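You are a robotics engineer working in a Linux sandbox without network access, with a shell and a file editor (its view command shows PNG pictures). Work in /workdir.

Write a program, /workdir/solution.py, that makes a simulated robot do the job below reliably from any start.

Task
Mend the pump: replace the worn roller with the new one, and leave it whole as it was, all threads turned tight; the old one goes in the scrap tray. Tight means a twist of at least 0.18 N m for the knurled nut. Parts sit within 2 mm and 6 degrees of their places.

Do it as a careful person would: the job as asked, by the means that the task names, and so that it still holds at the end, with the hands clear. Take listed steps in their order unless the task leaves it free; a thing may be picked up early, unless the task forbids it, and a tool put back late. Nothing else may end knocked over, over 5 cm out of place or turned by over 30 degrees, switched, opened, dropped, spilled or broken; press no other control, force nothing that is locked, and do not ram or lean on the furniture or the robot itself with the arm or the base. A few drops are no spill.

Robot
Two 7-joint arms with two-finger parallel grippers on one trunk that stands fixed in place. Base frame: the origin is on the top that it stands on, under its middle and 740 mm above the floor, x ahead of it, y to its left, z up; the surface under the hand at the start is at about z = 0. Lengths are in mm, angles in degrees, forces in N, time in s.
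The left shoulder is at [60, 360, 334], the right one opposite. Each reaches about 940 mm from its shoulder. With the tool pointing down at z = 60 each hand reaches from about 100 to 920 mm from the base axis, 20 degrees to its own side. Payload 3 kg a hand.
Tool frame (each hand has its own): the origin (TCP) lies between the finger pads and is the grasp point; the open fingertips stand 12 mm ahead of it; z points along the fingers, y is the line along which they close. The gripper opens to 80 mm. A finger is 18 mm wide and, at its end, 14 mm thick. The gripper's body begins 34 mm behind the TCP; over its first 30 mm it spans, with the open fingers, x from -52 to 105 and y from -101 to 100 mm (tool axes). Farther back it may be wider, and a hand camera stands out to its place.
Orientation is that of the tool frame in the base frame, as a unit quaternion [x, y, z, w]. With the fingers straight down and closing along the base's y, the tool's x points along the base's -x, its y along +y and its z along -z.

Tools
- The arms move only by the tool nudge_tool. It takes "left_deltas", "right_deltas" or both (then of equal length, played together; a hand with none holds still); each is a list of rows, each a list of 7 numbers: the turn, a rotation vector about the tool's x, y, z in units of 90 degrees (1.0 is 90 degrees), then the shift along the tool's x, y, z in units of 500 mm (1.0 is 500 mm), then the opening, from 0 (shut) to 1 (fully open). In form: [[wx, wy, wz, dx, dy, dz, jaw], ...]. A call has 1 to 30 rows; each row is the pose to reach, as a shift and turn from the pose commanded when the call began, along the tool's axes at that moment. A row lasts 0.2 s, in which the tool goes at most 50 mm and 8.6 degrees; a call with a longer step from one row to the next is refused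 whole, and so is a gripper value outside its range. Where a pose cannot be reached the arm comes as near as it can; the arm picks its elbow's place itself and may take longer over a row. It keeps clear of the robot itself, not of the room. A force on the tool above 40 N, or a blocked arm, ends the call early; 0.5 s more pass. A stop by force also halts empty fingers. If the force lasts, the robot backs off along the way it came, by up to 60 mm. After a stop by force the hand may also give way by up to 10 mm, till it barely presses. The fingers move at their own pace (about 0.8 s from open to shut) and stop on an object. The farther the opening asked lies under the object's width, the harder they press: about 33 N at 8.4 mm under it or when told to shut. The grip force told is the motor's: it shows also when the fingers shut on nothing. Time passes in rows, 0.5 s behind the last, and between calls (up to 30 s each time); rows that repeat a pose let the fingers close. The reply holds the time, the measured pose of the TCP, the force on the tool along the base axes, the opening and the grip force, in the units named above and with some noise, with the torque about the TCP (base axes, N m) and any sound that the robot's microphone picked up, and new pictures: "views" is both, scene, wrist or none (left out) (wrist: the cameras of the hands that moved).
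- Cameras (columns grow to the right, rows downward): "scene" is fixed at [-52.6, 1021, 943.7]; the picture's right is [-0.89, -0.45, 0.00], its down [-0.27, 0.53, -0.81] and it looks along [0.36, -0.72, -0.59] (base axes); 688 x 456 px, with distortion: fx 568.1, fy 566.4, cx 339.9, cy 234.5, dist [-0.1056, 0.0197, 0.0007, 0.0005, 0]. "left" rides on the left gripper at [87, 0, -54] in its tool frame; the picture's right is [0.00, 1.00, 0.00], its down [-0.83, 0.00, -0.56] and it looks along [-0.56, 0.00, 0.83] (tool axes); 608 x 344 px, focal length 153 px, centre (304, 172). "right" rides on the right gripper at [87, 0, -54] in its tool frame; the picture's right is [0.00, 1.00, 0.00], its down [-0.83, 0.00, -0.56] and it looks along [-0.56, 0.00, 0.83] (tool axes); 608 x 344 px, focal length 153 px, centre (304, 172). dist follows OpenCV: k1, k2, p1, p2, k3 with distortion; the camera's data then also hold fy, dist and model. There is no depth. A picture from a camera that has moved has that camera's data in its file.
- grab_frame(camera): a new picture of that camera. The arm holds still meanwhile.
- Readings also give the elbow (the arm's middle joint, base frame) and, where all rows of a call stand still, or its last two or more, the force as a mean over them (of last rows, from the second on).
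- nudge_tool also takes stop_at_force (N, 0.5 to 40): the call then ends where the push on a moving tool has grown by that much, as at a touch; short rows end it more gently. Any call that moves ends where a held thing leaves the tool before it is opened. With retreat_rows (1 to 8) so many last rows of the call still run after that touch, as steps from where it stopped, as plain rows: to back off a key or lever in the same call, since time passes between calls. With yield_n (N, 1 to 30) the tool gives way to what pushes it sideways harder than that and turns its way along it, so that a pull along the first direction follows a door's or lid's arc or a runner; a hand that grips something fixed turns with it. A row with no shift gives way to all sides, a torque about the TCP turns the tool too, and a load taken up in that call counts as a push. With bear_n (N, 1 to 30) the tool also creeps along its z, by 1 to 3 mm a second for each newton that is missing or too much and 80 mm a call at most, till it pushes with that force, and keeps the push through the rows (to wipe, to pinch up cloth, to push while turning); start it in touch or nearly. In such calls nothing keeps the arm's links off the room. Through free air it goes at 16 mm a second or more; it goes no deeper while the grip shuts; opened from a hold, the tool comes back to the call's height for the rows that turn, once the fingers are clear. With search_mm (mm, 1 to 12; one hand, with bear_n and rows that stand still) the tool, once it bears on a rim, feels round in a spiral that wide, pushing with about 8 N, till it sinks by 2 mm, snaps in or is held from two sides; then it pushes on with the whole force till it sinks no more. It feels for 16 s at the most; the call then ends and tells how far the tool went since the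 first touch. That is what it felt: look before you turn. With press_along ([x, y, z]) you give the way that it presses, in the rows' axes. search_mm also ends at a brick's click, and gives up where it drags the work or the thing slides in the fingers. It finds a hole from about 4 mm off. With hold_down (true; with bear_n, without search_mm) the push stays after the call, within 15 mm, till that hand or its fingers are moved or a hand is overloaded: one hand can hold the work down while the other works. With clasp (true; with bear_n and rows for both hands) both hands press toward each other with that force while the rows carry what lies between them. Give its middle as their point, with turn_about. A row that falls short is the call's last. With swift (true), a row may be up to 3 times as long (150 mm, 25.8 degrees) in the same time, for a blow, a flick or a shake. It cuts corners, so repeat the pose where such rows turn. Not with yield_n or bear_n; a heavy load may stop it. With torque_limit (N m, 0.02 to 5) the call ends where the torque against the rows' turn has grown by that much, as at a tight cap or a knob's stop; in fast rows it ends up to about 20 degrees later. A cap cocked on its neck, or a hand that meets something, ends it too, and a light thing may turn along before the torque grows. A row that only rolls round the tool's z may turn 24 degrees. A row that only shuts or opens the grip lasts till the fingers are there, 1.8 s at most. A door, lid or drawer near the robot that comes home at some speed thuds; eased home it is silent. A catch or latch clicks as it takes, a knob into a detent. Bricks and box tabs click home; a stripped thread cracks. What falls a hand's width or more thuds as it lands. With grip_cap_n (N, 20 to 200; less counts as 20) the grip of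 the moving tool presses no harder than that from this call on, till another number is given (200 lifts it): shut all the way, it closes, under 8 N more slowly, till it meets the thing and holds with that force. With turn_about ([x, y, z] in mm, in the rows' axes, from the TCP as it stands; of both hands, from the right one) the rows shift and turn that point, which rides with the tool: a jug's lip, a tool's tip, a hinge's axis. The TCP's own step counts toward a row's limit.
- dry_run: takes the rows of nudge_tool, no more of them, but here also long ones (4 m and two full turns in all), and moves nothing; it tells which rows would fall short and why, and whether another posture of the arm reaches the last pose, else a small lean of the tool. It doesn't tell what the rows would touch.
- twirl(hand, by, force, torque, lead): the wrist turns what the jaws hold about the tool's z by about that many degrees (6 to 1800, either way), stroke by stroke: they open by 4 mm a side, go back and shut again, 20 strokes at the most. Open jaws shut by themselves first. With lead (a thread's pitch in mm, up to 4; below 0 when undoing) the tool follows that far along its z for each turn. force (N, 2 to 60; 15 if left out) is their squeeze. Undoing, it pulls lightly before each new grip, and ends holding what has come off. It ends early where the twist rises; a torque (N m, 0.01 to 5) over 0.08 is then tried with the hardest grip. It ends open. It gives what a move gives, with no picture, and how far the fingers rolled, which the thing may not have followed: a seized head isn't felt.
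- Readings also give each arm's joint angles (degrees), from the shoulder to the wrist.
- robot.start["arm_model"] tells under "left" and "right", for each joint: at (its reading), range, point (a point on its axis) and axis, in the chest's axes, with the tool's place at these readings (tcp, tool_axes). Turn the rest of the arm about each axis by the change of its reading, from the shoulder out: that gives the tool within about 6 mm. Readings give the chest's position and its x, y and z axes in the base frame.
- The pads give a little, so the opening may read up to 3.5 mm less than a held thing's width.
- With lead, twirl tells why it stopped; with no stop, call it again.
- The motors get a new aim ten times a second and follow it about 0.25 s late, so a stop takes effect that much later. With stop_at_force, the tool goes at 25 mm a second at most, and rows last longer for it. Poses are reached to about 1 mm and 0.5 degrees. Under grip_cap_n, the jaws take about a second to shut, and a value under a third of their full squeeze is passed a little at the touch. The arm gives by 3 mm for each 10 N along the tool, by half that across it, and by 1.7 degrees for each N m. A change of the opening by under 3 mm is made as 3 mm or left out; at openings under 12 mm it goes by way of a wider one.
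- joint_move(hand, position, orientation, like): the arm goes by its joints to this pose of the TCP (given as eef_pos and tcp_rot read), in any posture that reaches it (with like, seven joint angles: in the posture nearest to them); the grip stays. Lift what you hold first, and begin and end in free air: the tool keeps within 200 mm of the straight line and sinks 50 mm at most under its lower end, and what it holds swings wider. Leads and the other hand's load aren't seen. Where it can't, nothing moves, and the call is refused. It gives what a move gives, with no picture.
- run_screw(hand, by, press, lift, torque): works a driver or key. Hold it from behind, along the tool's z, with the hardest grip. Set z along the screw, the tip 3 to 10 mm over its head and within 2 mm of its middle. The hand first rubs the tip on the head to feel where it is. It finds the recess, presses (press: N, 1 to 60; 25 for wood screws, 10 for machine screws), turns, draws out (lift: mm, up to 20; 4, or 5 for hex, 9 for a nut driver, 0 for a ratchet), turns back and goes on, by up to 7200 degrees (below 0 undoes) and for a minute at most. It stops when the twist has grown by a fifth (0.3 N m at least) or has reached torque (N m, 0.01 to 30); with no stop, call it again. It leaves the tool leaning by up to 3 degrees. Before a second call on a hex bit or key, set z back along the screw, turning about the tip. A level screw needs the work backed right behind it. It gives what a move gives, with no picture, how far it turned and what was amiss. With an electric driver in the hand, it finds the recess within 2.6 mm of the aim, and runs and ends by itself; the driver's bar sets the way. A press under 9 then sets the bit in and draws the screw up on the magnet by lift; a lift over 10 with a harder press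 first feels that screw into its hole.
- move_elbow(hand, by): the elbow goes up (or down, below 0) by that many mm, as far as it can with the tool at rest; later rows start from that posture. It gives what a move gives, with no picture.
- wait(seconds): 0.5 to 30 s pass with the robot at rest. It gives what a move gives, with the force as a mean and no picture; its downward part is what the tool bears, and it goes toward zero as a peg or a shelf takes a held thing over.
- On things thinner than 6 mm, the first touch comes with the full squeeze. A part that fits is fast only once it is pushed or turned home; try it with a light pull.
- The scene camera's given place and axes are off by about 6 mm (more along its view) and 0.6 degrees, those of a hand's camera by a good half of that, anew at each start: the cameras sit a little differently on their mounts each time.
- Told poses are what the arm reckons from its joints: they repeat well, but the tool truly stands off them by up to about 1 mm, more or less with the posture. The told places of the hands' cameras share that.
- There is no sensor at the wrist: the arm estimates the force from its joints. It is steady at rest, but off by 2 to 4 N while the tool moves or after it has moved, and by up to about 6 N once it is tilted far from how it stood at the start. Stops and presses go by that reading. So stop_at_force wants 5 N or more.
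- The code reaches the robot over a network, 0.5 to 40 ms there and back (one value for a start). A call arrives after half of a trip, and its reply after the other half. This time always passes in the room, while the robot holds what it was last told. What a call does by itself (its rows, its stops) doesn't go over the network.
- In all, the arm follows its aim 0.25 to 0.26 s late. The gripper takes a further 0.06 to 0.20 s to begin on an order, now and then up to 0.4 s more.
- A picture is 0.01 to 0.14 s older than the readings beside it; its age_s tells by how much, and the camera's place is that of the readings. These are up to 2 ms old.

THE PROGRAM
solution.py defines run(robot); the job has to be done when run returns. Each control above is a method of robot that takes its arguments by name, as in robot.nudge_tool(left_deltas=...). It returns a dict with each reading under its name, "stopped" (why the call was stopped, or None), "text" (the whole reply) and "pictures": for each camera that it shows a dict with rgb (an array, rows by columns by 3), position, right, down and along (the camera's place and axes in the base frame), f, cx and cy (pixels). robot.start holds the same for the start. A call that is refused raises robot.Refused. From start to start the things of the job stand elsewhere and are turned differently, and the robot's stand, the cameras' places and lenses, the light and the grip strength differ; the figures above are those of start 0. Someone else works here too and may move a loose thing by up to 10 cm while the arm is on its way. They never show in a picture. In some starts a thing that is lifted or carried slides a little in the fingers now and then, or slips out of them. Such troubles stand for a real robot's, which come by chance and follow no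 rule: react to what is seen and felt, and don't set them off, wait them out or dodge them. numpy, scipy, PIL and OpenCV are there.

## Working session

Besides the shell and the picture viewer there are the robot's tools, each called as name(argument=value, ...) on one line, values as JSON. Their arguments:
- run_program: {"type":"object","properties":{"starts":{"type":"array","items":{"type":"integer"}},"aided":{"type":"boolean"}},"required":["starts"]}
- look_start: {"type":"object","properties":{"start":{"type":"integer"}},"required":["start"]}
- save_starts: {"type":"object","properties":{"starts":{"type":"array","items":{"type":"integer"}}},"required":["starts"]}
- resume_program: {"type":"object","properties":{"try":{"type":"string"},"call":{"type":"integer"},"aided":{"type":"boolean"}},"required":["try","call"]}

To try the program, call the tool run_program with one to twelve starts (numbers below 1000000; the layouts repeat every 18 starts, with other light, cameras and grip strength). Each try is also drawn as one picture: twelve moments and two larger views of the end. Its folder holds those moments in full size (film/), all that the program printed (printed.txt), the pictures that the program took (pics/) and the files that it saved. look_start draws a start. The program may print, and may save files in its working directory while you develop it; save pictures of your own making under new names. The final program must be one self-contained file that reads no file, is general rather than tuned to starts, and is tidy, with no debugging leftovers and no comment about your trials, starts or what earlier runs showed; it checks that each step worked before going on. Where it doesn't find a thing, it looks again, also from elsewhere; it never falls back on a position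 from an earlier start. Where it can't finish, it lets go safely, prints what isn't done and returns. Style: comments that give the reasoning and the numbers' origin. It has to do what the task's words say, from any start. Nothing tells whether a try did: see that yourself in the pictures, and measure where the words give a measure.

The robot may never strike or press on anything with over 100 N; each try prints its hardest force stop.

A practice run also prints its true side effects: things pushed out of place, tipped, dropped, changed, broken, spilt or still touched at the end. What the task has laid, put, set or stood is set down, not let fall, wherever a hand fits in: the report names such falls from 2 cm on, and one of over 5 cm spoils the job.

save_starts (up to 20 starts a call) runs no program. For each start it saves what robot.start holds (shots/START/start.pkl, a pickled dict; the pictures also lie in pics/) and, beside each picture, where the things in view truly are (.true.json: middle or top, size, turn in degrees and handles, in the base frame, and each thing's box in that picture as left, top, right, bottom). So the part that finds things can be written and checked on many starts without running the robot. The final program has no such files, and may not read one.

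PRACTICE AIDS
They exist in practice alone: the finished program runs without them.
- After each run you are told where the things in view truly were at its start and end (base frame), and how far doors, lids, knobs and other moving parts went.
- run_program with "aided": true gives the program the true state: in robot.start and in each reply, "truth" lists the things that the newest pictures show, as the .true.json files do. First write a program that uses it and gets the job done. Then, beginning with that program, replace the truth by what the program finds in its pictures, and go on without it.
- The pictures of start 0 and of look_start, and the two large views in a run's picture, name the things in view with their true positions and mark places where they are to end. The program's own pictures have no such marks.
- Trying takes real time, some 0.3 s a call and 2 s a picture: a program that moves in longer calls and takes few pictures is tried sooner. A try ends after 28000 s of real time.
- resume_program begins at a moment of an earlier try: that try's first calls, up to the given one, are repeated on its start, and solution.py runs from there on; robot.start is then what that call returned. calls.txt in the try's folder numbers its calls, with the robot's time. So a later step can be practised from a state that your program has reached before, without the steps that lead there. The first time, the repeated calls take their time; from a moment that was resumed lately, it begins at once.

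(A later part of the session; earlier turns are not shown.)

```bash
cd /workdir && dev/lg 018 62 348 366 190; echo; dev/lg 018 64 112 165 190 | grep -v "follow pump\|follow scrap"
```

```text
348 586.8 . l 3 [331.8 12.9 180.6] y-166.4 t0.4 F [1. -0.1 1. ] Tz -0.04 g 35.1/0 q [-3 148 0 -114] 
349 586.8 = follow pump view349 ([357.0 18.5 -1.0 y-76.5 t0.2] 0.90)
349 586.8 = follow scrap tray view349 ([349.6 -239.7 0.0 y89.3 t0.0] 0.81)
349 586.8 close_on worn roller [333.7 13.3 100.1 y13.5 t179.8]
350 587.8 . l 2 [334.1 13.5 180.4] y-166.6 t0.4 F [1.4 -0.6 1. ] Tz 0.00 g 35.1/0 q [-3 148 0 -115] 
351 591.7 . l 17 stop=8.0 [333.4 13.5 100. ] y-166.4 t0.4 F [1.1 0.6 0.3] Tz 0.03 g 35.1/0 q [-2 148 2 -116] 
352 593.0 . l 2 [333.4 13.6 100.1] y-166.4 t0.4 F [1.1 0.6 0.5] Tz 0.02 g 20.1/41 q [-2 148 2 -116] 
352 593.0 = close_on True
353 595.3 . l 8 stop=30 [333. 13.4 136. ] y-166.4 t0.3 F [0.2 -0.6 0.2] Tz -0.32 g 20.1/41 q [-2 149 1 -116] 
353 595.3 free_spot worn roller left [357. 18.5 -1. ] ()
353 595.3 = free_spot [220.2 -100.0 25.0 y-175.8 t179.7]
354 597.5 . l 3 [333.8 13.2 180. ] y-166.4 t0.4 F [1.2 -1.2 -0.3] Tz -0.10 g 20.1/41 q [-1 148 0 -115] 
355 598.5 . l 2 [334.1 12.8 215. ] y-166.4 t0.4 F [0.9 0.3 0.4] Tz -0.17 g 20.1/41 q [-1 146 0 -115] 
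356 603.6 . joint l 0 [221.6 -99. 214.7] y2.4 t0.5 F [1.6 1. -0.7] Tz -0.07 g 0.0/31 q [60 11 138 0 74] heard: thud | stopped: the held thing left the tool; the commanded pose is now the mea
356 603.6 !! Lost the worn roller slipped out of the fingers
356 603.6 recover worn roller
357 604.7 . l 2 [221.5 -99. 214.7] y2.4 t0.5 F [1.6 1. -0.6] Tz -0.08 g 35.1/0 q [11 138 0 74] 
358 608.2 . wait r 0 seco=3 [-219.7 -724.1 380.3] y-82.5 t0.2 F [0.3 -1.7 -1.5] Tz -0.02 g 31.8/0 q [-4 130 -1 -44] 
359 608.2 = follow pump view359 ([357.9 18.4 -1.0 y-76.8 t0.3] 0.93)
359 608.2 = follow scrap tray view359 ([347.4 -239.3 0.0 y89.4 t0.0] 0.85)
359 608.2 = search worn roller view359 True [219.1 -100.0 0.0 y0.0 t0.0] 219,-100,0/t0:0.98 231,-98,10/t90:0.58 741,35,0/t0:0.62 719,39,10/t90:0.69
359 608.2 scrap worn roller
359 608.2 bring worn roller [347.4 -239.3 0. ]
359 608.2 pick_up worn roller [347.4 -239.3 0. ]
360 609.9 . l 2 [221.5 -99. 214.7] y2.4 t0.5 F [1.6 1. -0.6] Tz -0.07 g 35.1/0 q [11 138 0 74] 
360 609.9 approach worn roller [219.1 -100.0 65.0 y180.0 t180.0]
361 611.0 . l 3 [218.7 -99.6 179.9] y0.0 t0.2 F [0.4 -0.6 0.9] Tz 0.09 g 35.1/0 q [11 139 -1 72] 
362 611.0 = follow pump view362 ([358.7 19.1 -1.4 y-76.1 t0.2] 0.94)
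362 611.0 = follow scrap tray view362 ([347.0 -239.3 0.0 y89.8 t0.0] 0.72)
362 611.0 = follow worn roller view362 ([218.8 -100.2 0.0 y0.0 t0.0] 0.98)
362 611.0 = search worn roller view362 False [218.8 -100.2 0.0 y0.0 t0.0] 219,-100,0/t0:0.98 231,-99,10/t90:0.60 650,-172,0/t0:0.85 614,-168,10/t90:0.69
363 617.0 . l 12 stop=8.0 [219.4 -100.7 64.8] y0.0 t0.3 F [1.4 0.1 0.9] Tz 0.06 g 35.1/0 q [9 139 -8 76] 
364 617.0 = follow worn roller view364 ([218.5 -100.2 0.0 y0.0 t0.0] 0.99)
364 617.0 = search worn roller view364 False [218.5 -100.2 0.0 y0.0 t0.0] 219,-100,0/t0:0.99 235,-100,10/t90:0.72
364 617.0 close_on worn roller [218.5 -100.2 25.0 y180.0 t180.0]
365 618.6 . l 2 [218.1 -100.3 64.9] y0.0 t0.4 F [1.1 -0.5 1.6] Tz -0.03 g 35.1/0 q [8 139 -9 78] 
366 620.7 . l 8 stop=8.0 [219.1 -100. 25.4] y0.0 t0.1 F [1.9 0. 0.6] Tz 0.09 g 35.1/0 q [6 138 -10 78] 

112 181.8 . r 2 [179.9 99.4 133.2] y0.2 t0.5 F [1.6 0.6 0.3] Tz 0.19 g 42.2/0 q [17 142 -4 78] 
113 185.4 . wait r 0 seco=3 [179.9 99.4 133.2] y0.2 t0.5 F [1.6 0.7 0.3] Tz 0.18 g 42.2/0 q [17 142 -4 78] 
114 186.5 . r 3 [179.7 99.6 179.9] y0.3 t0.5 F [0.9 0.5 -0.4] Tz -0.01 g 42.2/0 q [18 142 0 75] 
115 186.5 = search knurled nut 1 view115 True [179.8 99.8 0.0 y0.0 t0.0] 51,-66,0/t0:0.20 59,-73,7/t54:0.28 65,-60,13/t90:0.27 51,-68,18/t180:0.15 180,100,0/t0:1.00 179,109,7/t54:0.73 187,92
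115 186.5 put_by knurled nut 1
115 186.5 bring knurled nut 1 [334.7 259.4 116.7]
115 186.5 pick_up knurled nut 1 [334.7 259.4 116.7]
116 191.0 . r 2 [179.7 99.7 179.8] y0.2 t0.5 F [0.9 0.5 -0.2] Tz -0.02 g 42.2/0 q [18 142 0 75] 
116 191.0 approach knurled nut 1 [179.8 99.8 57.0 y-150.0 t180.0]
117 191.9 . r 2 [180. 99.6 215.5] y0.2 t0.5 F [0.6 0.8 -0.6] Tz 0.09 g 42.2/0 q [18 141 2 74] 
118 193.3 . joint r 0 [179.6 99.8 215.2] y30.1 t0.1 F [2.2 -0.1 -0.1] Tz 0.06 g 42.2/0 q [58 18 140 1 44] 
119 194.4 . r 3 [179.5 100. 180. ] y29.9 t0.2 F [0.8 1.6 0.1] Tz 0.15 g 42.2/0 q [18 142 -1 46] 
120 194.4 = follow knurled nut 1 view120 ([179.8 99.9 0.0 y0.0 t0.0] 1.00)
120 194.4 = search knurled nut 1 view120 False [179.8 99.9 0.0 y0.0 t0.0] 180,100,0/t0:1.00 175,108,7/t54:0.75 170,95,13/t90:0.73 182,101,18/t180:0.68 261,180,0/t0:0.32 267,174,7/t54:0.88 28
121 202.7 . r 13 stop=8.0 [180.9 99.6 56.7] y30.0 t0.4 F [1. 0.5 0.9] Tz 0.10 g 42.2/0 q [12 141 -14 56] 
122 202.7 = follow knurled nut 1 view122 ([179.8 99.9 0.0 y0.0 t0.0] 0.00)
122 202.7 = search knurled nut 1 view122 True [125.1 164.8 0.0 y0.0 t0.0] 125,165,0/t0:0.96 125,173,7/t54:0.82 128,176,13/t90:0.58 126,170,18/t180:0.49 256,150,0/t0:0.18 245,144,7/t54:0.24 2
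123 204.7 . r 2 [181. 99.4 56.8] y29.9 t0.4 F [1. 0.6 0.8] Tz 0.09 g 42.2/0 q [12 141 -14 56] 
123 204.7 approach knurled nut 1 [125.1 164.8 57.0 y-60.0 t180.0]
124 206.4 . r 6 [181. 99.2 180.4] y29.9 t0.3 F [1. 1.5 -0.2] Tz -0.01 g 42.2/0 q [19 142 -2 47] 
125 207.3 . r 2 [180.6 99.2 215.2] y29.9 t0.4 F [2.7 0.8 -0.8] Tz 0.01 g 42.2/0 q [19 140 1 45] 
126 209.9 . joint r 0 [119. 115.5 214.6] y-240.0 t0.2 F [2.2 0.4 0.6] Tz 0.07 g 42.2/0 q [80 2 140 0 -37] 
127 211.2 . r 4 [125.2 164.5 180.2] y-240.0 t0.2 F [1.3 0. 1.2] Tz 0.07 g 42.2/0 q [-2 131 1 -38] 
128 211.2 = follow knurled nut 1 view128 ([122.8 168.9 0.0 y0.0 t0.0] 0.39)
128 211.2 = search knurled nut 1 view128 True [116.4 175.3 0.0 y0.0 t0.0] 264,186,0/t0:0.14 262,174,7/t54:0.30 281,183,13/t90:0.26 267,184,18/t180:0.35 116,175,0/t0:1.00 124,181,7/t54:0.81 1
129 216.4 . r 2 [125.1 164.6 180.1] y-240.0 t0.2 F [1.2 0. 1.1] Tz 0.07 g 42.2/0 q [-2 131 1 -38] 
129 216.4 approach knurled nut 1 [119.1 165.3 55.6 y-75.0 t165.0]
130 217.5 . r 3 [118.6 114.9 215.1] y-240.0 t0.2 F [1.1 2. 0.3] Tz -0.06 g 42.2/0 q [-1 140 0 -37] 
131 218.7 . joint r 0 [109.4 105.7 215.4] y-255.1 t15.2 F [2.2 2.7 0.4] Tz 0.14 g 42.2/0 q [85 -1 151 14 -33] 
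132 220.0 . r 4 [119.8 164.9 179.5] y-254.9 t15.0 F [2.3 2.3 -0.4] Tz 0.11 g 42.2/0 q [0 141 16 -36] 
133 220.0 = follow knurled nut 1 view133 ([116.1 175.4 0.0 y0.0 t0.0] 1.00)
133 220.0 = search knurled nut 1 view133 False [116.1 175.4 0.0 y0.0 t0.0] -47,28,0/t0:0.17 -50,16,7/t54:0.38 -46,15,13/t90:0.62 -51,30,18/t180:0.26 264,197,0/t0:0.43 264,202,7/t54:0.54 265,
134 228.0 . r 13 stop=8.0 [119.2 165.7 55.6] y-254.9 t15.0 F [2.2 0.9 0.8] Tz 0.29 g 42.2/0 q [9 138 25 -46] 
135 228.0 = follow knurled nut 1 view135 ([116.0 175.5 0.0 y0.0 t0.0] 0.93)
135 228.0 = search knurled nut 1 view135 False [116.0 175.5 0.0 y0.0 t0.0] 254,206,0/t0:0.08 249,208,7/t54:0.28 267,213,13/t90:0.25 258,209,18/t180:0.11 -102,109,0/t0:0.12 -89,98,7/t54:0.20 
135 228.0 close_on knurled nut 1 [116.0 175.5 17.0 y-75.0 t165.0]
136 233.2 . r 8 stop=8.0 [115.6 175.4 17.3] y-255.0 t14.8 F [1.6 0.4 -0.7] Tz 0.28 g 42.2/0 q [10 134 24 -45] 
137 234.5 . r 2 [115.7 175.4 17.2] y-255.1 t14.9 F [1.6 0.3 -0.5] Tz 0.26 g 24.7/42 q [10 134 24 -45] 
137 234.5 = close_on True
138 236.0 . r 5 [116. 175.4 46.6] y-255.1 t14.9 F [0.6 0.6 -0.7] Tz -0.09 g 24.7/43 q [8 135 24 -44] 
138 236.0 set_aside knurled nut 1 right [334.7 259.4 116.7]
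138 236.0 free_spot knurled nut 1 right [334.7 259.4 116.7] ()
138 236.0 = free_spot [220.0 40.0 17.2 y-96.8 t165.1]
139 239.3 . r 7 [116.2 175.4 180.4] y-255.0 t14.8 F [1.5 1.7 -0.9] Tz 0.13 g 24.7/43 q [1 139 14 -34] 
140 240.5 . r 3 [105.9 106.5 214.8] y-255.0 t14.8 F [2. 1.3 1.2] Tz 0.17 g 24.7/42 q [2 151 14 -32] 
141 241.9 . joint r 0 [220. 39.6 215. ] y83.1 t15.0 F [0. 0.9 0.6] Tz 0.14 g 24.7/43 q [58 12 158 16 -28] 
142 243.1 . r 3 [219.5 40.3 180. ] y83.1 t15.0 F [1.8 0.6 -0.3] Tz 0.26 g 24.7/43 q [11 159 19 -31] 
143 243.1 = measure_hold view143 knurled nut 1 grip-point [-1.2 0. 0.8] axis [-15. -0.1 -55.3] yaw -255.1 0.78
143 243.1 lay_down knurled nut 1 [219.9 38.6 17.4 y-96.8 t164.8]
144 244.2 . r 2 [220.3 39.2 180.1] y83.5 t15.0 F [2. 1.1 -0.4] Tz 0.19 g 24.7/43 q [11 159 20 -32] 
145 247.2 . r 16 stop=8.0 [220.1 38. 114.2] y83.6 t14.8 F [0.2 1.9 -0.1] Tz 0.22 g 0.0/30 q [14 158 30 -41] heard: thud | stopped in row 7: the held thing left the tool; the commanded pose i
145 247.2 !! Lost the knurled nut 1 slipped out of the fingers
145 247.2 recover knurled nut 1
146 248.5 . r 2 [220.2 38. 114.2] y83.6 t14.8 F [0.4 1.7 0. ] Tz 0.24 g 42.3/0 q [14 158 30 -41] 
147 252.0 . wait r 0 seco=3 [220.2 38. 114.2] y83.6 t14.8 F [0.3 1.9 -0.1] Tz 0.23 g 42.3/0 q [14 158 30 -41] 
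148 253.3 . r 4 [219.7 38. 180. ] y83.4 t14.8 F [1.9 1.2 -0.6] Tz 0.03 g 42.3/0 q [11 159 18 -31] 
149 253.3 = search knurled nut 1 view149 True [754.4 333.8 0.0 y0.0 t0.0] 646,36,0/t0:0.46 641,41,7/t54:0.45 637,35,13/t90:0.49 658,34,18/t180:0.44 592,83,0/t0:0.32 603,88,7/t54:0.46 587,67,
149 253.3 put_by knurled nut 1
149 253.3 bring knurled nut 1 [335. 260.9 116.3]
149 253.3 pick_up knurled nut 1 [335. 260.9 116.3]
149 253.3 park
150 258.5 . r 5 [219.7 37.9 330.6] y83.6 t14.8 F [0.6 1.6 -1.1] Tz 0.06 g 42.3/0 q [11 151 14 -26] 
151 261.0 . joint r 0 [486.1 -187.5 379.8] y67.0 t0.1 F [1.7 0.9 -0.7] Tz 0.01 g 42.3/0 q [22 0 130 0 -45] 
152 263.1 . joint r 0 [478.7 -548.1 379.7] y20.7 t0.1 F [1.5 0.7 0.7] Tz 0.09 g 42.3/0 q [-23 -1 130 0 -45] 
153 265.9 . joint r 0 [215.5 -793.3 380.1] y-25.5 t0.2 F [0.4 1.1 0.8] Tz -0.03 g 42.3/0 q [-69 -2 130 0 -44] 
154 267.9 . joint r 0 [-146.2 -770.7 379.5] y-71.4 t0.1 F [3. 1.9 0.3] Tz 0.04 g 42.3/0 q [-112 -4 130 -1 -44] 
155 270.0 . joint l 0 [-14.3 814.1 379.9] y54.3 t0.1 F [0.4 -0.7 2.7] Tz -0.03 g 80.1/0 q [-96 -3 130 -1 -44] 
156 272.9 . joint l 0 [357.2 710.7 379.7] y5.0 t0.1 F [0.9 -0.3 2.1] Tz -0.09 g 80.1/0 q [-50 0 130 0 -45] 
157 275.1 . joint l 0 [519.4 360.4 379.9] y-44.9 t0.1 F [1.1 -0.9 2.7] Tz -0.19 g 80.1/0 q [0 0 130 0 -45] 
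158 278.1 . joint l 0 [420. 200.7 330. ] y0.3 t33.9 F [1.6 -0.2 4.7] Tz -0.16 g 80.1/0 q [36 -17 124 9 18] 
159 278.1 calibrate
160 280.1 . joint l 0 [331.5 193.7 261.3] y13.6 t0.3 F [0.8 -0.4 2.1] Tz 0.02 g 80.1/0 q [31 1 165 1 45] 
162 281.8 . l 5 [331.6 193.3 169.5] y13.4 t0.1 F [1.9 0.8 2.8] Tz -0.21 g 80.1/0 q [2 170 1 44] 
164 283.0 . l 3 [331.1 193.3 215.4] y13.4 t0.1 F [2.3 -0.7 0.6] Tz -0.30 g 80.1/0 q [2 168 1 44] 
165 285.1 . joint l 0 [332. 192.9 215.1] y-46.7 t0.3 F [-0.3 -1.5 2.2] Tz 0.11 g 80.1/0 q [31 0 168 0 -15] 
```

```bash
cd /workdir && dev/lg 018 61 222 300 230 | grep -v "follow pump\|follow scrap\| \. " | head -50; grep " T " runs/018_start61/log.txt | awk '$1>222' | sed -E 's/(media pump|roller|roller plate|bearing bridge|worn roller|scrap tray) \[[^;]*;?//g' | cut -c1-150 | head -12
```

```text
222 387.6 DROP knurled nut 2 [340.0 -140.0 138.9 y-96.8 t120.0]
223 388.9 !! Lost dropped on purpose
223 388.9 recover knurled nut 2
227 394.8 = search knurled nut 2 view227 True [319.4 -305.6 0.0 y0.0 t0.0] 175,-573,0/t0:0.16 168,-564,7/t54:0.25 145,-621,13/t90:0.45 173,-576,18/t180:0.20 248,-625,0/t0:0.39 241,-615,7/t54:0.28 243,-616,13/t90:0.32 250,-632,18/t
227 394.8 put_by knurled nut 2
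227 394.8 bring knurled nut 2 [205.3 -10.1 116.7]
227 394.8 pick_up knurled nut 2 [205.3 -10.1 116.7]
227 394.8 park
235 415.5 calibrate
247 428.6 = search scrap tray view247 False [378.0 -35.3 0.0 y145.2 t0.0] 377,-34,0/t0:0.52
251 433.4 = calibrate left [-2.22, 3.48, -1.82, 0.08, 0.09, 0.15] [209.2 55.4 -0.7 y-93.7 t0.0] 0.89
252 435.1 approach knurled nut 2 [319.4 -305.6 57.0 y60.0 t180.0]
256 440.5 = follow knurled nut 2 view256 ([320.3 -306.2 0.0 y0.0 t0.0] 0.95)
256 440.5 = search knurled nut 2 view256 False [320.3 -306.2 0.0 y0.0 t0.0] 320,-306,0/t0:0.95 314,-299,7/t54:0.73 328,-298,13/t90:0.82 320,-308,18/t180:0.79 -248,-222,0/t0:0.19 -257,-207,7/t54:0.15 -239,-225,13/t90:0.21 -264,-219
258 447.7 = follow knurled nut 2 view258 ([321.4 -304.5 0.0 y0.0 t0.0] 0.48)
258 447.7 = search knurled nut 2 view258 True [319.7 -307.8 18.0 y-170.0 t180.0] 321,-305,0/t0:0.49 329,-309,7/t54:0.59 330,-296,13/t90:0.52 320,-308,18/t180:0.85 -99,-292,0/t0:0.29 -100,-297,7/t54:0.40 -93,-305,13/t90:0.54 -124,-
259 450.4 approach knurled nut 2 [319.7 -307.8 57.0 y100.0 t180.0]
264 455.8 = follow knurled nut 2 view264 ([319.7 -307.4 18.0 y-169.9 t180.0] 0.71)
264 455.8 = search knurled nut 2 view264 True [319.2 -305.7 0.0 y0.0 t0.0] 319,-306,0/t0:0.89 328,-301,7/t54:0.73 320,-294,13/t90:0.79 320,-307,18/t180:0.71 185,-549,0/t0:0.38 150,-611,7/t54:0.32 145,-620,13/t90:0.41 186,-556,18/t
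265 458.2 approach knurled nut 2 [319.2 -305.7 57.0 y60.0 t180.0]
269 461.9 = follow knurled nut 2 view269 ([320.3 -306.3 0.0 y0.0 t0.0] 1.00)
269 461.9 = search knurled nut 2 view269 False [320.3 -306.3 0.0 y0.0 t0.0] 320,-306,0/t0:1.00 313,-300,7/t54:0.74 329,-298,13/t90:0.79 319,-308,18/t180:0.71 -250,-215,0/t0:0.16 -258,-194,7/t54:0.16 -244,-208,13/t90:0.23 -266,-212
271 469.2 = follow knurled nut 2 view271 ([321.3 -304.6 0.0 y0.0 t0.0] 0.49)
271 469.2 = search knurled nut 2 view271 True [319.6 -307.8 18.0 y-10.0 t180.0] 321,-305,0/t0:0.49 329,-308,7/t54:0.55 325,-293,13/t90:0.52 320,-308,18/t180:0.86 -49,-217,0/t0:0.22 -65,-204,7/t54:0.25 -46,-202,13/t90:0.22 -24,-212
272 472.6 approach knurled nut 2 [322.2 -293.1 54.1 y80.0 t158.0]
277 477.7 = follow knurled nut 2 view277 ([319.8 -307.8 18.0 y-10.0 t180.0] 0.82)
277 477.7 = search knurled nut 2 view277 False [319.8 -307.8 18.0 y-10.0 t180.0] 320,-305,0/t0:0.66 329,-306,7/t54:0.79 322,-293,13/t90:0.73 320,-308,18/t180:0.85
279 484.0 = follow knurled nut 2 view279 ([319.6 -307.7 18.0 y-9.9 t180.0] 0.72)
279 484.0 = search knurled nut 2 view279 False [319.6 -307.7 18.0 y-9.9 t180.0] 321,-300,0/t0:0.48 311,-300,7/t54:0.42 321,-289,13/t90:0.49 320,-308,18/t180:0.72
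279 484.0 close_on knurled nut 2 [319.6 -307.7 17.0 y80.1 t158.0]
282 488.9 = close_on True
283 490.4 set_aside knurled nut 2 left [205.3 -10.1 116.7]
283 490.4 free_spot knurled nut 2 left [205.3 -10.1 116.7] ()
283 490.4 = free_spot [299.7 -199.6 17.0 y128.2 t130.0]
288 498.1 = measure_hold view288 knurled nut 2 grip-point [6.5 -0. 16. ] axis [22.7 -0. 52.6] yaw -90.1 0.65
288 498.1 lay_down knurled nut 2 [300.1 -200.1 17.6 y128.1 t130.0]
291 507.9 release knurled nut 2
294 510.4 = follow knurled nut 2 view294 ([300.2 -202.6 12.5 y27.0 t90.0] 0.55)
294 510.4 = search knurled nut 2 view294 True [303.0 -202.7 12.5 y38.4 t90.0] 23,-45,0/t0:0.32 19,-54,7/t54:0.49 34,-43,13/t90:0.59 30,-51,18/t180:0.29 -97,-260,0/t0:0.25 -90,-276,7/t54:0.31 -92,-279,13/t90:0.53 -93,-268,18/t180:0
294 510.4 = lay_down True
294 510.4 pick_up knurled nut 2 [205.3 -10.1 116.7]
295 513.0 approach knurled nut 2 [286.2 -181.5 54.1 y128.4 t158.0]
300 520.1 = follow knurled nut 2 view300 ([303.7 -202.7 12.5 y38.8 t90.0] 0.96)
300 520.1 = search knurled nut 2 view300 False [303.7 -202.7 12.5 y38.8 t90.0] 371,-93,0/t0:0.40 379,-103,7/t54:0.54 362,-94,13/t90:0.47 373,-95,18/t180:0.39 296,-193,0/t0:0.61 305,-189,7/t54:0.67 304,-203,13/t90:0.96 299,-197,18/
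288  498.1     T       knurled nut [361.0, 179.0, 9.0] -55.0 0; knurled nut [293.0, -193.0, 177.0] 21.0 108;  scrap tray None -34.0 ; 
294  510.4      T     knurled nut [361.0, 179.0, 9.0] -55.0 0; knurled nut [297.0, -196.0, 13.0] 38.0 90;  scrap tray None -34.0 ; 
300  520.1      T     knurled nut [361.0, 179.0, 9.0] -55.0 0; knurled nut [297.0, -196.0, 13.0] 38.0 90;  scrap tray None -34.0 ; 
302  528.6     T     knurled nut [361.0, 179.0, 9.0] -55.0 0; knurled nut [297.0, -196.0, 13.0] 38.0 90;  scrap tray None -34.0 ; 
307  535.8      T     knurled nut [361.0, 179.0, 9.0] -55.0 0; knurled nut [297.0, -196.0, 13.0] 38.0 90;  scrap tray None -34.0 ; 
309  544.5     T     knurled nut [361.0, 179.0, 9.0] -55.0 0; knurled nut [297.0, -196.0, 13.0] 38.0 90;  scrap tray None -34.0 ; 
314  551.2      T     knurled nut [361.0, 179.0, 9.0] -55.0 0; knurled nut [297.0, -196.0, 13.0] 38.0 90;  scrap tray None -34.0 ; 
316  559.2     T     knurled nut [361.0, 179.0, 9.0] -55.0 0; knurled nut [297.0, -196.0, 13.0] 38.0 90;  scrap tray None -34.0 ; 
321  566.9      T     knurled nut [361.0, 179.0, 9.0] -55.0 0; knurled nut [297.0, -196.0, 13.0] 38.0 90;  scrap tray None -34.0 ; 
323  575.4     T     knurled nut [361.0, 179.0, 9.0] -55.0 0; knurled nut [297.0, -196.0, 13.0] 38.0 90;  scrap tray None -34.0 ; 
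328  582.8      T     knurled nut [361.0, 179.0, 9.0] -55.0 0; knurled nut [297.0, -196.0, 13.0] 38.0 90;  scrap tray None -34.0 ; 
330  591.4     T     knurled nut [361.0, 179.0, 9.0] -55.0 0; knurled nut [297.0, -196.0, 13.0] 38.0 90;  scrap tray None -34.0 ; 
```

```bash
cd /workdir && dev/lg 018 54 111 215 200 | grep -v "follow pump\|follow scrap\| \. \|approach\|free_spot k" | head -42
```

```text
111 181.1 DROP knurled nut 1 [340.0 280.0 118.9 y51.4 t180.0]
112 182.4 !! Lost dropped on purpose
112 182.4 recover knurled nut 1
116 188.4 = search knurled nut 1 view116 True [391.0 273.9 0.0 y0.0 t0.0] 391,274,0/t0:0.97 393,283,7/t54:0.59 391,285,13/t90:0.63 391,273,18/t180:0.70 615,-179,0/t0:0.35 620,-172,7/t54:0.51 612,-165,
116 188.4 put_by knurled nut 1
116 188.4 bring knurled nut 1 [225.4 173.2 117.8]
116 188.4 pick_up knurled nut 1 [225.4 173.2 117.8]
121 196.7 = follow knurled nut 1 view121 ([392.5 273.0 0.0 y0.0 t0.0] 0.93)
121 196.7 = search knurled nut 1 view121 False [392.5 273.0 0.0 y0.0 t0.0] 560,-21,0/t0:0.11 560,-31,7/t54:0.18 546,-19,13/t90:0.16 553,-10,18/t180:0.10 393,273,0/t0:0.93 397,281,7/t54:0.63 404,276,13
123 205.2 = follow knurled nut 1 view123 ([394.3 273.5 0.0 y0.0 t0.0] 0.51)
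123 205.2 = search knurled nut 1 view123 True [390.2 272.6 18.0 y-140.1 t180.0] 394,273,0/t0:0.51 386,271,7/t54:0.57 401,283,13/t90:0.49 390,273,18/t180:0.78 -49,720,0/t0:0.33 -70,727,7/t54:0.45 -68,7
129 213.7 = follow knurled nut 1 view129 ([390.7 272.8 18.0 y-140.1 t180.0] 0.74)
129 213.7 = search knurled nut 1 view129 True [391.8 271.5 0.0 y0.0 t0.0] 392,271,0/t0:0.98 400,275,7/t54:0.73 397,261,13/t90:0.78 391,273,18/t180:0.74 -109,-5,0/t0:0.37 -98,11,7/t54:0.43 -116,-16,13/
134 221.9 = follow knurled nut 1 view134 ([392.5 273.4 0.0 y0.0 t0.0] 0.92)
134 221.9 = search knurled nut 1 view134 False [392.5 273.4 0.0 y0.0 t0.0] 560,-20,0/t0:0.11 548,-12,7/t54:0.10 550,-16,13/t90:0.15 553,-10,18/t180:0.00 392,273,0/t0:0.92 397,265,7/t54:0.73 404,277,13
136 229.8 = follow knurled nut 1 view136 ([394.1 273.3 0.0 y0.0 t0.0] 0.54)
136 229.8 = search knurled nut 1 view136 True [389.9 272.5 18.0 y-120.0 t180.0] 394,273,0/t0:0.55 386,271,7/t54:0.59 401,283,13/t90:0.49 390,272,18/t180:0.78 295,-171,0/t0:0.35 290,-168,7/t54:0.26 292
142 238.3 = follow knurled nut 1 view142 ([390.6 272.6 18.0 y-120.0 t180.0] 0.86)
142 238.3 = search knurled nut 1 view142 False [390.6 272.6 18.0 y-120.0 t180.0] 393,271,0/t0:0.85 386,276,7/t54:0.80 403,265,13/t90:0.80 391,273,18/t180:0.88 538,747,0/t0:0.33 547,751,7/t54:0.27 527,
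144 246.2 = follow knurled nut 1 view144 ([389.4 273.8 18.0 y-120.0 t180.0] 0.83)
144 246.2 = search knurled nut 1 view144 False [389.4 273.8 18.0 y-120.0 t180.0] 397,269,0/t0:0.49 390,263,7/t54:0.40 405,263,13/t90:0.46 389,274,18/t180:0.86
144 246.2 close_on knurled nut 1 [389.4 273.8 17.0 y-30.0 t158.0]
147 251.4 = close_on True
148 252.9 set_aside knurled nut 1 right [225.4 173.2 117.8]
148 252.9 = free_spot [420.0 -438.6 17.4 y92.6 t130.0]
153 265.5 = measure_hold view153 knurled nut 1 grip-point [4.1 -0. 14.6] axis [20.4 0.1 53.5] yaw -90.1 0.87
153 265.5 lay_down knurled nut 1 [420.0 -437.7 18.4 y92.5 t130.0]
156 275.5 release knurled nut 1
159 278.0 = follow knurled nut 1 view159 ([418.6 -438.5 12.5 y2.1 t90.0] 0.49)
159 278.0 = search knurled nut 1 view159 True [418.5 -431.8 0.0 y0.0 t0.0] 784,-176,0/t0:0.21 757,-179,7/t54:0.14 778,-174,13/t90:0.14 765,-190,18/t180:0.11 627,-197,0/t0:0.19 631,-208,7/t54:0.32 623,
159 278.0 = lay_down True
159 278.0 pick_up knurled nut 1 [225.4 173.2 117.8]
165 286.8 = search scrap tray view165 False [222.9 -207.6 0.0 y-9.6 t0.0] 226,-208,0/t0:0.59
165 286.8 = follow knurled nut 1 view165 ([419.3 -430.0 0.0 y0.0 t0.0] 0.44)
165 286.8 = search knurled nut 1 view165 True [413.6 -422.3 6.5 y-147.8 t54.0] 220,-268,0/t0:0.38 214,-263,7/t54:0.44 235,-265,13/t90:0.45 226,-266,18/t180:0.47 291,-235,0/t0:0.39 307,-219,7/t54:0.48 
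170 296.8 = follow knurled nut 1 view170 ([411.8 -423.7 6.5 y-140.7 t54.0] 0.72)
170 296.8 = search knurled nut 1 view170 True [418.2 -442.5 12.5 y1.2 t90.0] 418,-430,0/t0:0.66 424,-425,7/t54:0.76 418,-442,13/t90:0.79 416,-428,18/t180:0.61 626,-196,0/t0:0.43 630,-186,7/t54:0.51 62
175 310.0 = follow knurled nut 1 view175 ([419.2 -443.3 12.5 y2.1 t90.0] 0.95)
175 310.0 = search knurled nut 1 view175 False [419.2 -443.3 12.5 y2.1 t90.0] 419,-431,0/t0:0.64 410,-432,7/t54:0.68 425,-423,13/t90:0.68 419,-436,18/t180:0.66
177 316.4 = follow knurled nut 1 view177 ([418.9 -445.2 12.5 y2.4 t90.0] 1.00)
177 316.4 = search knurled nut 1 view177 False [418.9 -445.2 12.5 y2.4 t90.0] 419,-433,0/t0:0.52 411,-437,7/t54:0.66 419,-445,13/t90:1.00 419,-440,18/t180:0.51 419,-445,0/t0:0.32 426,-444,7/t54:0.35 4
177 316.4 close_on knurled nut 1 [418.4 -433.2 17.0 y92.4 t158.0]
```

```bash
cd /workdir && wc -l src/*.py && cat build.sh && ls dev
```

```text
  113 src/10_geometry.py
  139 src/20_shapes.py
  187 src/30_vision.py
  126 src/40_models.py
  243 src/50_scene.py
  204 src/60_arm.py
  580 src/70_job.py
 1592 total
#!/bin/bash
# build.sh [dev [injection]]
cd /workdir; cat src/*.py > solution.py
if [ "$1" = dev ]; then
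  if [ -n "$2" ]; then sed "/^#INJECT/r dev/inj_$2.py" dev/hooks.py >> solution.py; else cat dev/hooks.py >> solution.py; fi
fi
python3 -m py_compile solution.py && wc -l solution.py
base.py
dims.pkl
dims.py
dims2.py
drops.py
exp012.py
hooks.py
inj_tumble.py
lg
mont.py
reach.py
replay.py
src_011
src_017
util.py
views.py
```

```bash
cd /workdir && cat src/00* src/10_geometry.py src/20_shapes.py 2>/dev/null
```

```text
import contextlib
import copy

import cv2
import numpy as np
from scipy.spatial.transform import Rotation


# ------------------------------------------------------------------ geometry

UP = np.array([0.0, 0.0, 1.0])


def turn(axis, degrees):
    return Rotation.from_euler(axis, degrees, degrees=True).as_matrix()


def wrap(degrees, period=360.0):
    return (degrees + period / 2) % period - period / 2


def unit(v):
    return v / (np.linalg.norm(v, axis=-1, keepdims=True) + 1e-12)


def heading(v):
    return float(np.degrees(np.arctan2(v[1], v[0])))


def flat_distance(a, b):
    return float(np.hypot(a[0] - b[0], a[1] - b[1]))


def grid(x0, x1, y0, y1, step, z=0.0):
    """Points on a level plane, as an array of x by y by 3."""
    x, y = np.meshgrid(np.arange(x0, x1 + 0.1, step), np.arange(y0, y1 + 0.1, step), indexing="ij")
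    return np.stack([x, y, np.full(x.shape, float(z))], -1)


class Pose:
    """A rigid placement. `a @ b` chains two, and calling one maps points."""

    def __init__(self, p=(0, 0, 0), R=None):
        self.p = np.array(p, float)
        self.R = np.eye(3) if R is None else np.array(R, float)

    @staticmethod
    def level(x, y, z=0.0, yaw=0.0):
        return Pose((x, y, z), turn("z", yaw))

    def __call__(self, points):
        return np.asarray(points, float) @ self.R.T + self.p

    def __matmul__(self, other):
        return Pose(self(other.p), self.R @ other.R)

    def inverse(self):
        return Pose(-self.R.T @ self.p, self.R.T)

    def nudged(self, step):
        """Shifted by step[:3] mm and turned by step[3:] degrees about its own origin."""
        spin = cv2.Rodrigues(np.radians(np.asarray(step[3:], float)))[0]
        return Pose(self.p + step[:3], spin @ self.R)

    @property
    def yaw(self):
        return heading(self.R[:, 0])

    @property
    def tilt(self):
        return float(np.degrees(np.arccos(np.clip(self.R[2, 2], -1, 1))))


def hand_pose(point, yaw, pitch=0.0):
    """The tool pointing down. At yaw 0 its camera is on the robot's side; pitch 34 aims that straight down."""
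    return Pose(point, turn("z", yaw) @ np.diag([-1.0, 1.0, -1.0]) @ turn("y", pitch))


def hand_yaw(tool):
    return heading(tool.R[:, 1]) - 90


def hand_pitch(tool):
    return heading((-tool.R[2, 2], tool.R[2, 0]))


def lean_of(tool):
    return 180 - tool.tilt


def is_upright(pose):
    return pose.tilt < 5


def backed(tool, by):
    return tool @ Pose((0, 0, -by))


def raised(pose, by):
    return Pose(pose.p + by * UP, pose.R)


def at_height(pose, z):
    return raised(pose, z - pose.p[2])


def angle_between(a, b):
    return float(np.degrees(Rotation.from_matrix(a.R.T @ b.R).magnitude()))


def is_near(a, b):
    """Whether two sightings of a thing agree, so that what was planned for one still holds."""
    return flat_distance(a.p, b.p) < 8 and angle_between(a, b) < 10


# -------------------------------------------------------------------- shapes

# Colour directions in which the inside of an outline exceeds its outside.
# Differences of channels ignore shading; ANY takes every kind of step.
DARK = (-0.58, -0.58, -0.58)
RED = (1.0, -0.6, -0.4)
YELLOW = (0.8, 0.5, -1.3)
BLUE = (-1.3, -0.1, 0.9)
ANY = (0.0, 0.0, 0.0)


def ring(corners, radius, spacing):
    """Points and outward normals round a convex polygon grown by a radius."""
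    corners = np.array(corners, float).reshape(-1, 2)
    if len(corners) == 1:
        count = max(12, int(2 * np.pi * radius / spacing))
        angles = (np.arange(count) + 0.5) * 2 * np.pi / count
        normals = np.c_[np.cos(angles), np.sin(angles)]
        return corners + radius * normals, normals
    points, normals = [], []
    for i, here in enumerate(corners):
        after = corners[(i + 1) % len(corners)]
        begin = np.radians(heading(here - corners[i - 1]) - 90)
        sweep = np.radians((heading(after - here) - heading(here - corners[i - 1])) % 360)
        count = max(2, int(sweep * radius / spacing))
        for a in begin + sweep * (np.arange(count) + 0.5) / count:
            normals.append([np.cos(a), np.sin(a)])
            points.append(here + radius * np.array(normals[-1]))
        side = np.array([np.cos(begin + sweep), np.sin(begin + sweep)])
        count = max(1, int(np.linalg.norm(after - here) / spacing))
        for t in (np.arange(count) + 0.5) / count:
            normals.append(side)
            points.append(here + t * (after - here) + radius * side)
    return np.array(points), np.array(normals)


def lifted(xy, z):
    return np.c_[xy, np.full(len(xy), float(z))]


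def samples(points, along, out, colour):
    """Edge samples, a row each: place, tangent, outward direction, colour step."""
    points = np.asarray(points, float).reshape(-1, 3)
    return np.hstack([points] + [np.broadcast_to(v, points.shape) for v in (along, out, colour)])


class Prism:
    """A convex solid: a rounded polygon drawn out along z. Without a colour it only hides."""

    def __init__(self, corners, radius, z0, z1, colour=None, spacing=2.0, foot=True, crease=False):
        self.xy, self.normals = ring(corners, radius, spacing)
        self.z0, self.z1, self.colour = z0, z1, colour
        self.spacing, self.foot, self.crease = spacing, foot, crease
        _, keep = np.unique(np.round(np.arctan2(*self.normals.T[::-1]) / 0.2), return_index=True)
        sides = np.c_[self.normals[keep], np.zeros(len(keep)), (self.xy * self.normals).sum(1)[keep]]
        self.planes = np.vstack([sides, [0, 0, 1, z1], [0, 0, -1, -z0]])

    def edges(self, eye):
        """The outline seen from eye: where a face turned to it meets one turned away."""
        if self.colour is None:
            return []
        facing = ((eye[:2] - self.xy) * self.normals).sum(1)
        front = facing > 0
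        out = lifted(self.normals, 0)
        along = np.cross(UP, out)
        rows = []
        for z, sign in ((self.z1, 1), (self.z0, -1))[:2 if self.foot else 1]:
            seen = sign * (eye[2] - z) > 0
            rim = front != seen
            rows.append(samples(lifted(self.xy[rim], z), along[rim], out[rim] + sign * UP, self.colour))
            if seen and self.crease:
                rows.append(samples(lifted(self.xy[front], z), along[front], out[front], ANY))
        count = max(1, int((self.z1 - self.z0) / self.spacing))
        heights = self.z0 + (self.z1 - self.z0) * (np.arange(count) + 0.5) / count
        for i in np.flatnonzero(front != np.roll(front, 1)):
            t = facing[i] / (facing[i] - facing[i - 1])
            xy = self.xy[i] + t * (self.xy[i - 1] - self.xy[i])
            rows.append(samples(np.c_[np.tile(xy, (count, 1)), heights], UP, out[i], self.colour))
        return rows

    def rim(self):
        return lifted(self.xy, self.z1)

    def hides(self, points, eye, grow):
        """Whether the solid, grown by some mm, lies between each point and the eye."""
        room = self.planes[:, 3] + grow - points @ self.planes[:, :3].T
        rate = (eye - points) @ self.planes[:, :3].T
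        t = room / np.where(np.abs(rate) < 1e-9, 1e-9, rate)
        enter = np.where(rate < 0, t, 0).max(1)
        leave = np.where(rate >= 0, t, 1).min(1)
        return np.maximum(enter, 0.004) < leave


def cylinder(x, y, radius, z0, z1, colour=None, **options):
    return Prism([(x, y)], radius, z0, z1, colour, **options)


def box(x0, x1, y0, y1, z0, z1, radius=0.5, colour=None, **options):
    x0, x1, y0, y1 = x0 + radius, x1 - radius, y0 + radius, y1 - radius
    return Prism([(x0, y0), (x1, y0), (x1, y1), (x0, y1)], radius, z0, z1, colour, **options)


class Mark:
    """A circle, or an arc of one, on a face that looks up (side 1) or down (side -1)."""

    planes = None

    def __init__(self, x, y, radius, z, colour, side=1, arc=(0, 360), spacing=1.5, inward=False):
        xy, normals = ring([(x, y)], radius, spacing)
        keep = (np.degrees(np.arctan2(normals[:, 1], normals[:, 0])) - arc[0]) % 360 <= arc[1] - arc[0]
        out = lifted(normals[keep], 0)
        self.rows = samples(lifted(xy[keep], z), np.cross(UP, out), -out if inward else out, colour)
        self.z, self.side = z, side

    def edges(self, eye):
        return [self.rows] if self.side * (eye[2] - self.z) > 5 else []

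    def rim(self):
        return self.rows[:, :3]


class Hose:
    """A round hose along a line of points: its two flanks as the eye sees them."""

    planes = None

    def __init__(self, line, radius, colour):
        line = np.array(line, float)
        self.points, self.along = (line[1:] + line[:-1]) / 2, unit(np.diff(line, axis=0))
        self.radius, self.colour = radius, colour

    def edges(self, eye):
        out = unit(np.cross(self.along, eye - self.points))
        return [samples(self.points + s * self.radius * out, self.along, s * out, self.colour) for s in (1, -1)]

    def rim(self):
        return self.points + self.radius * UP
```

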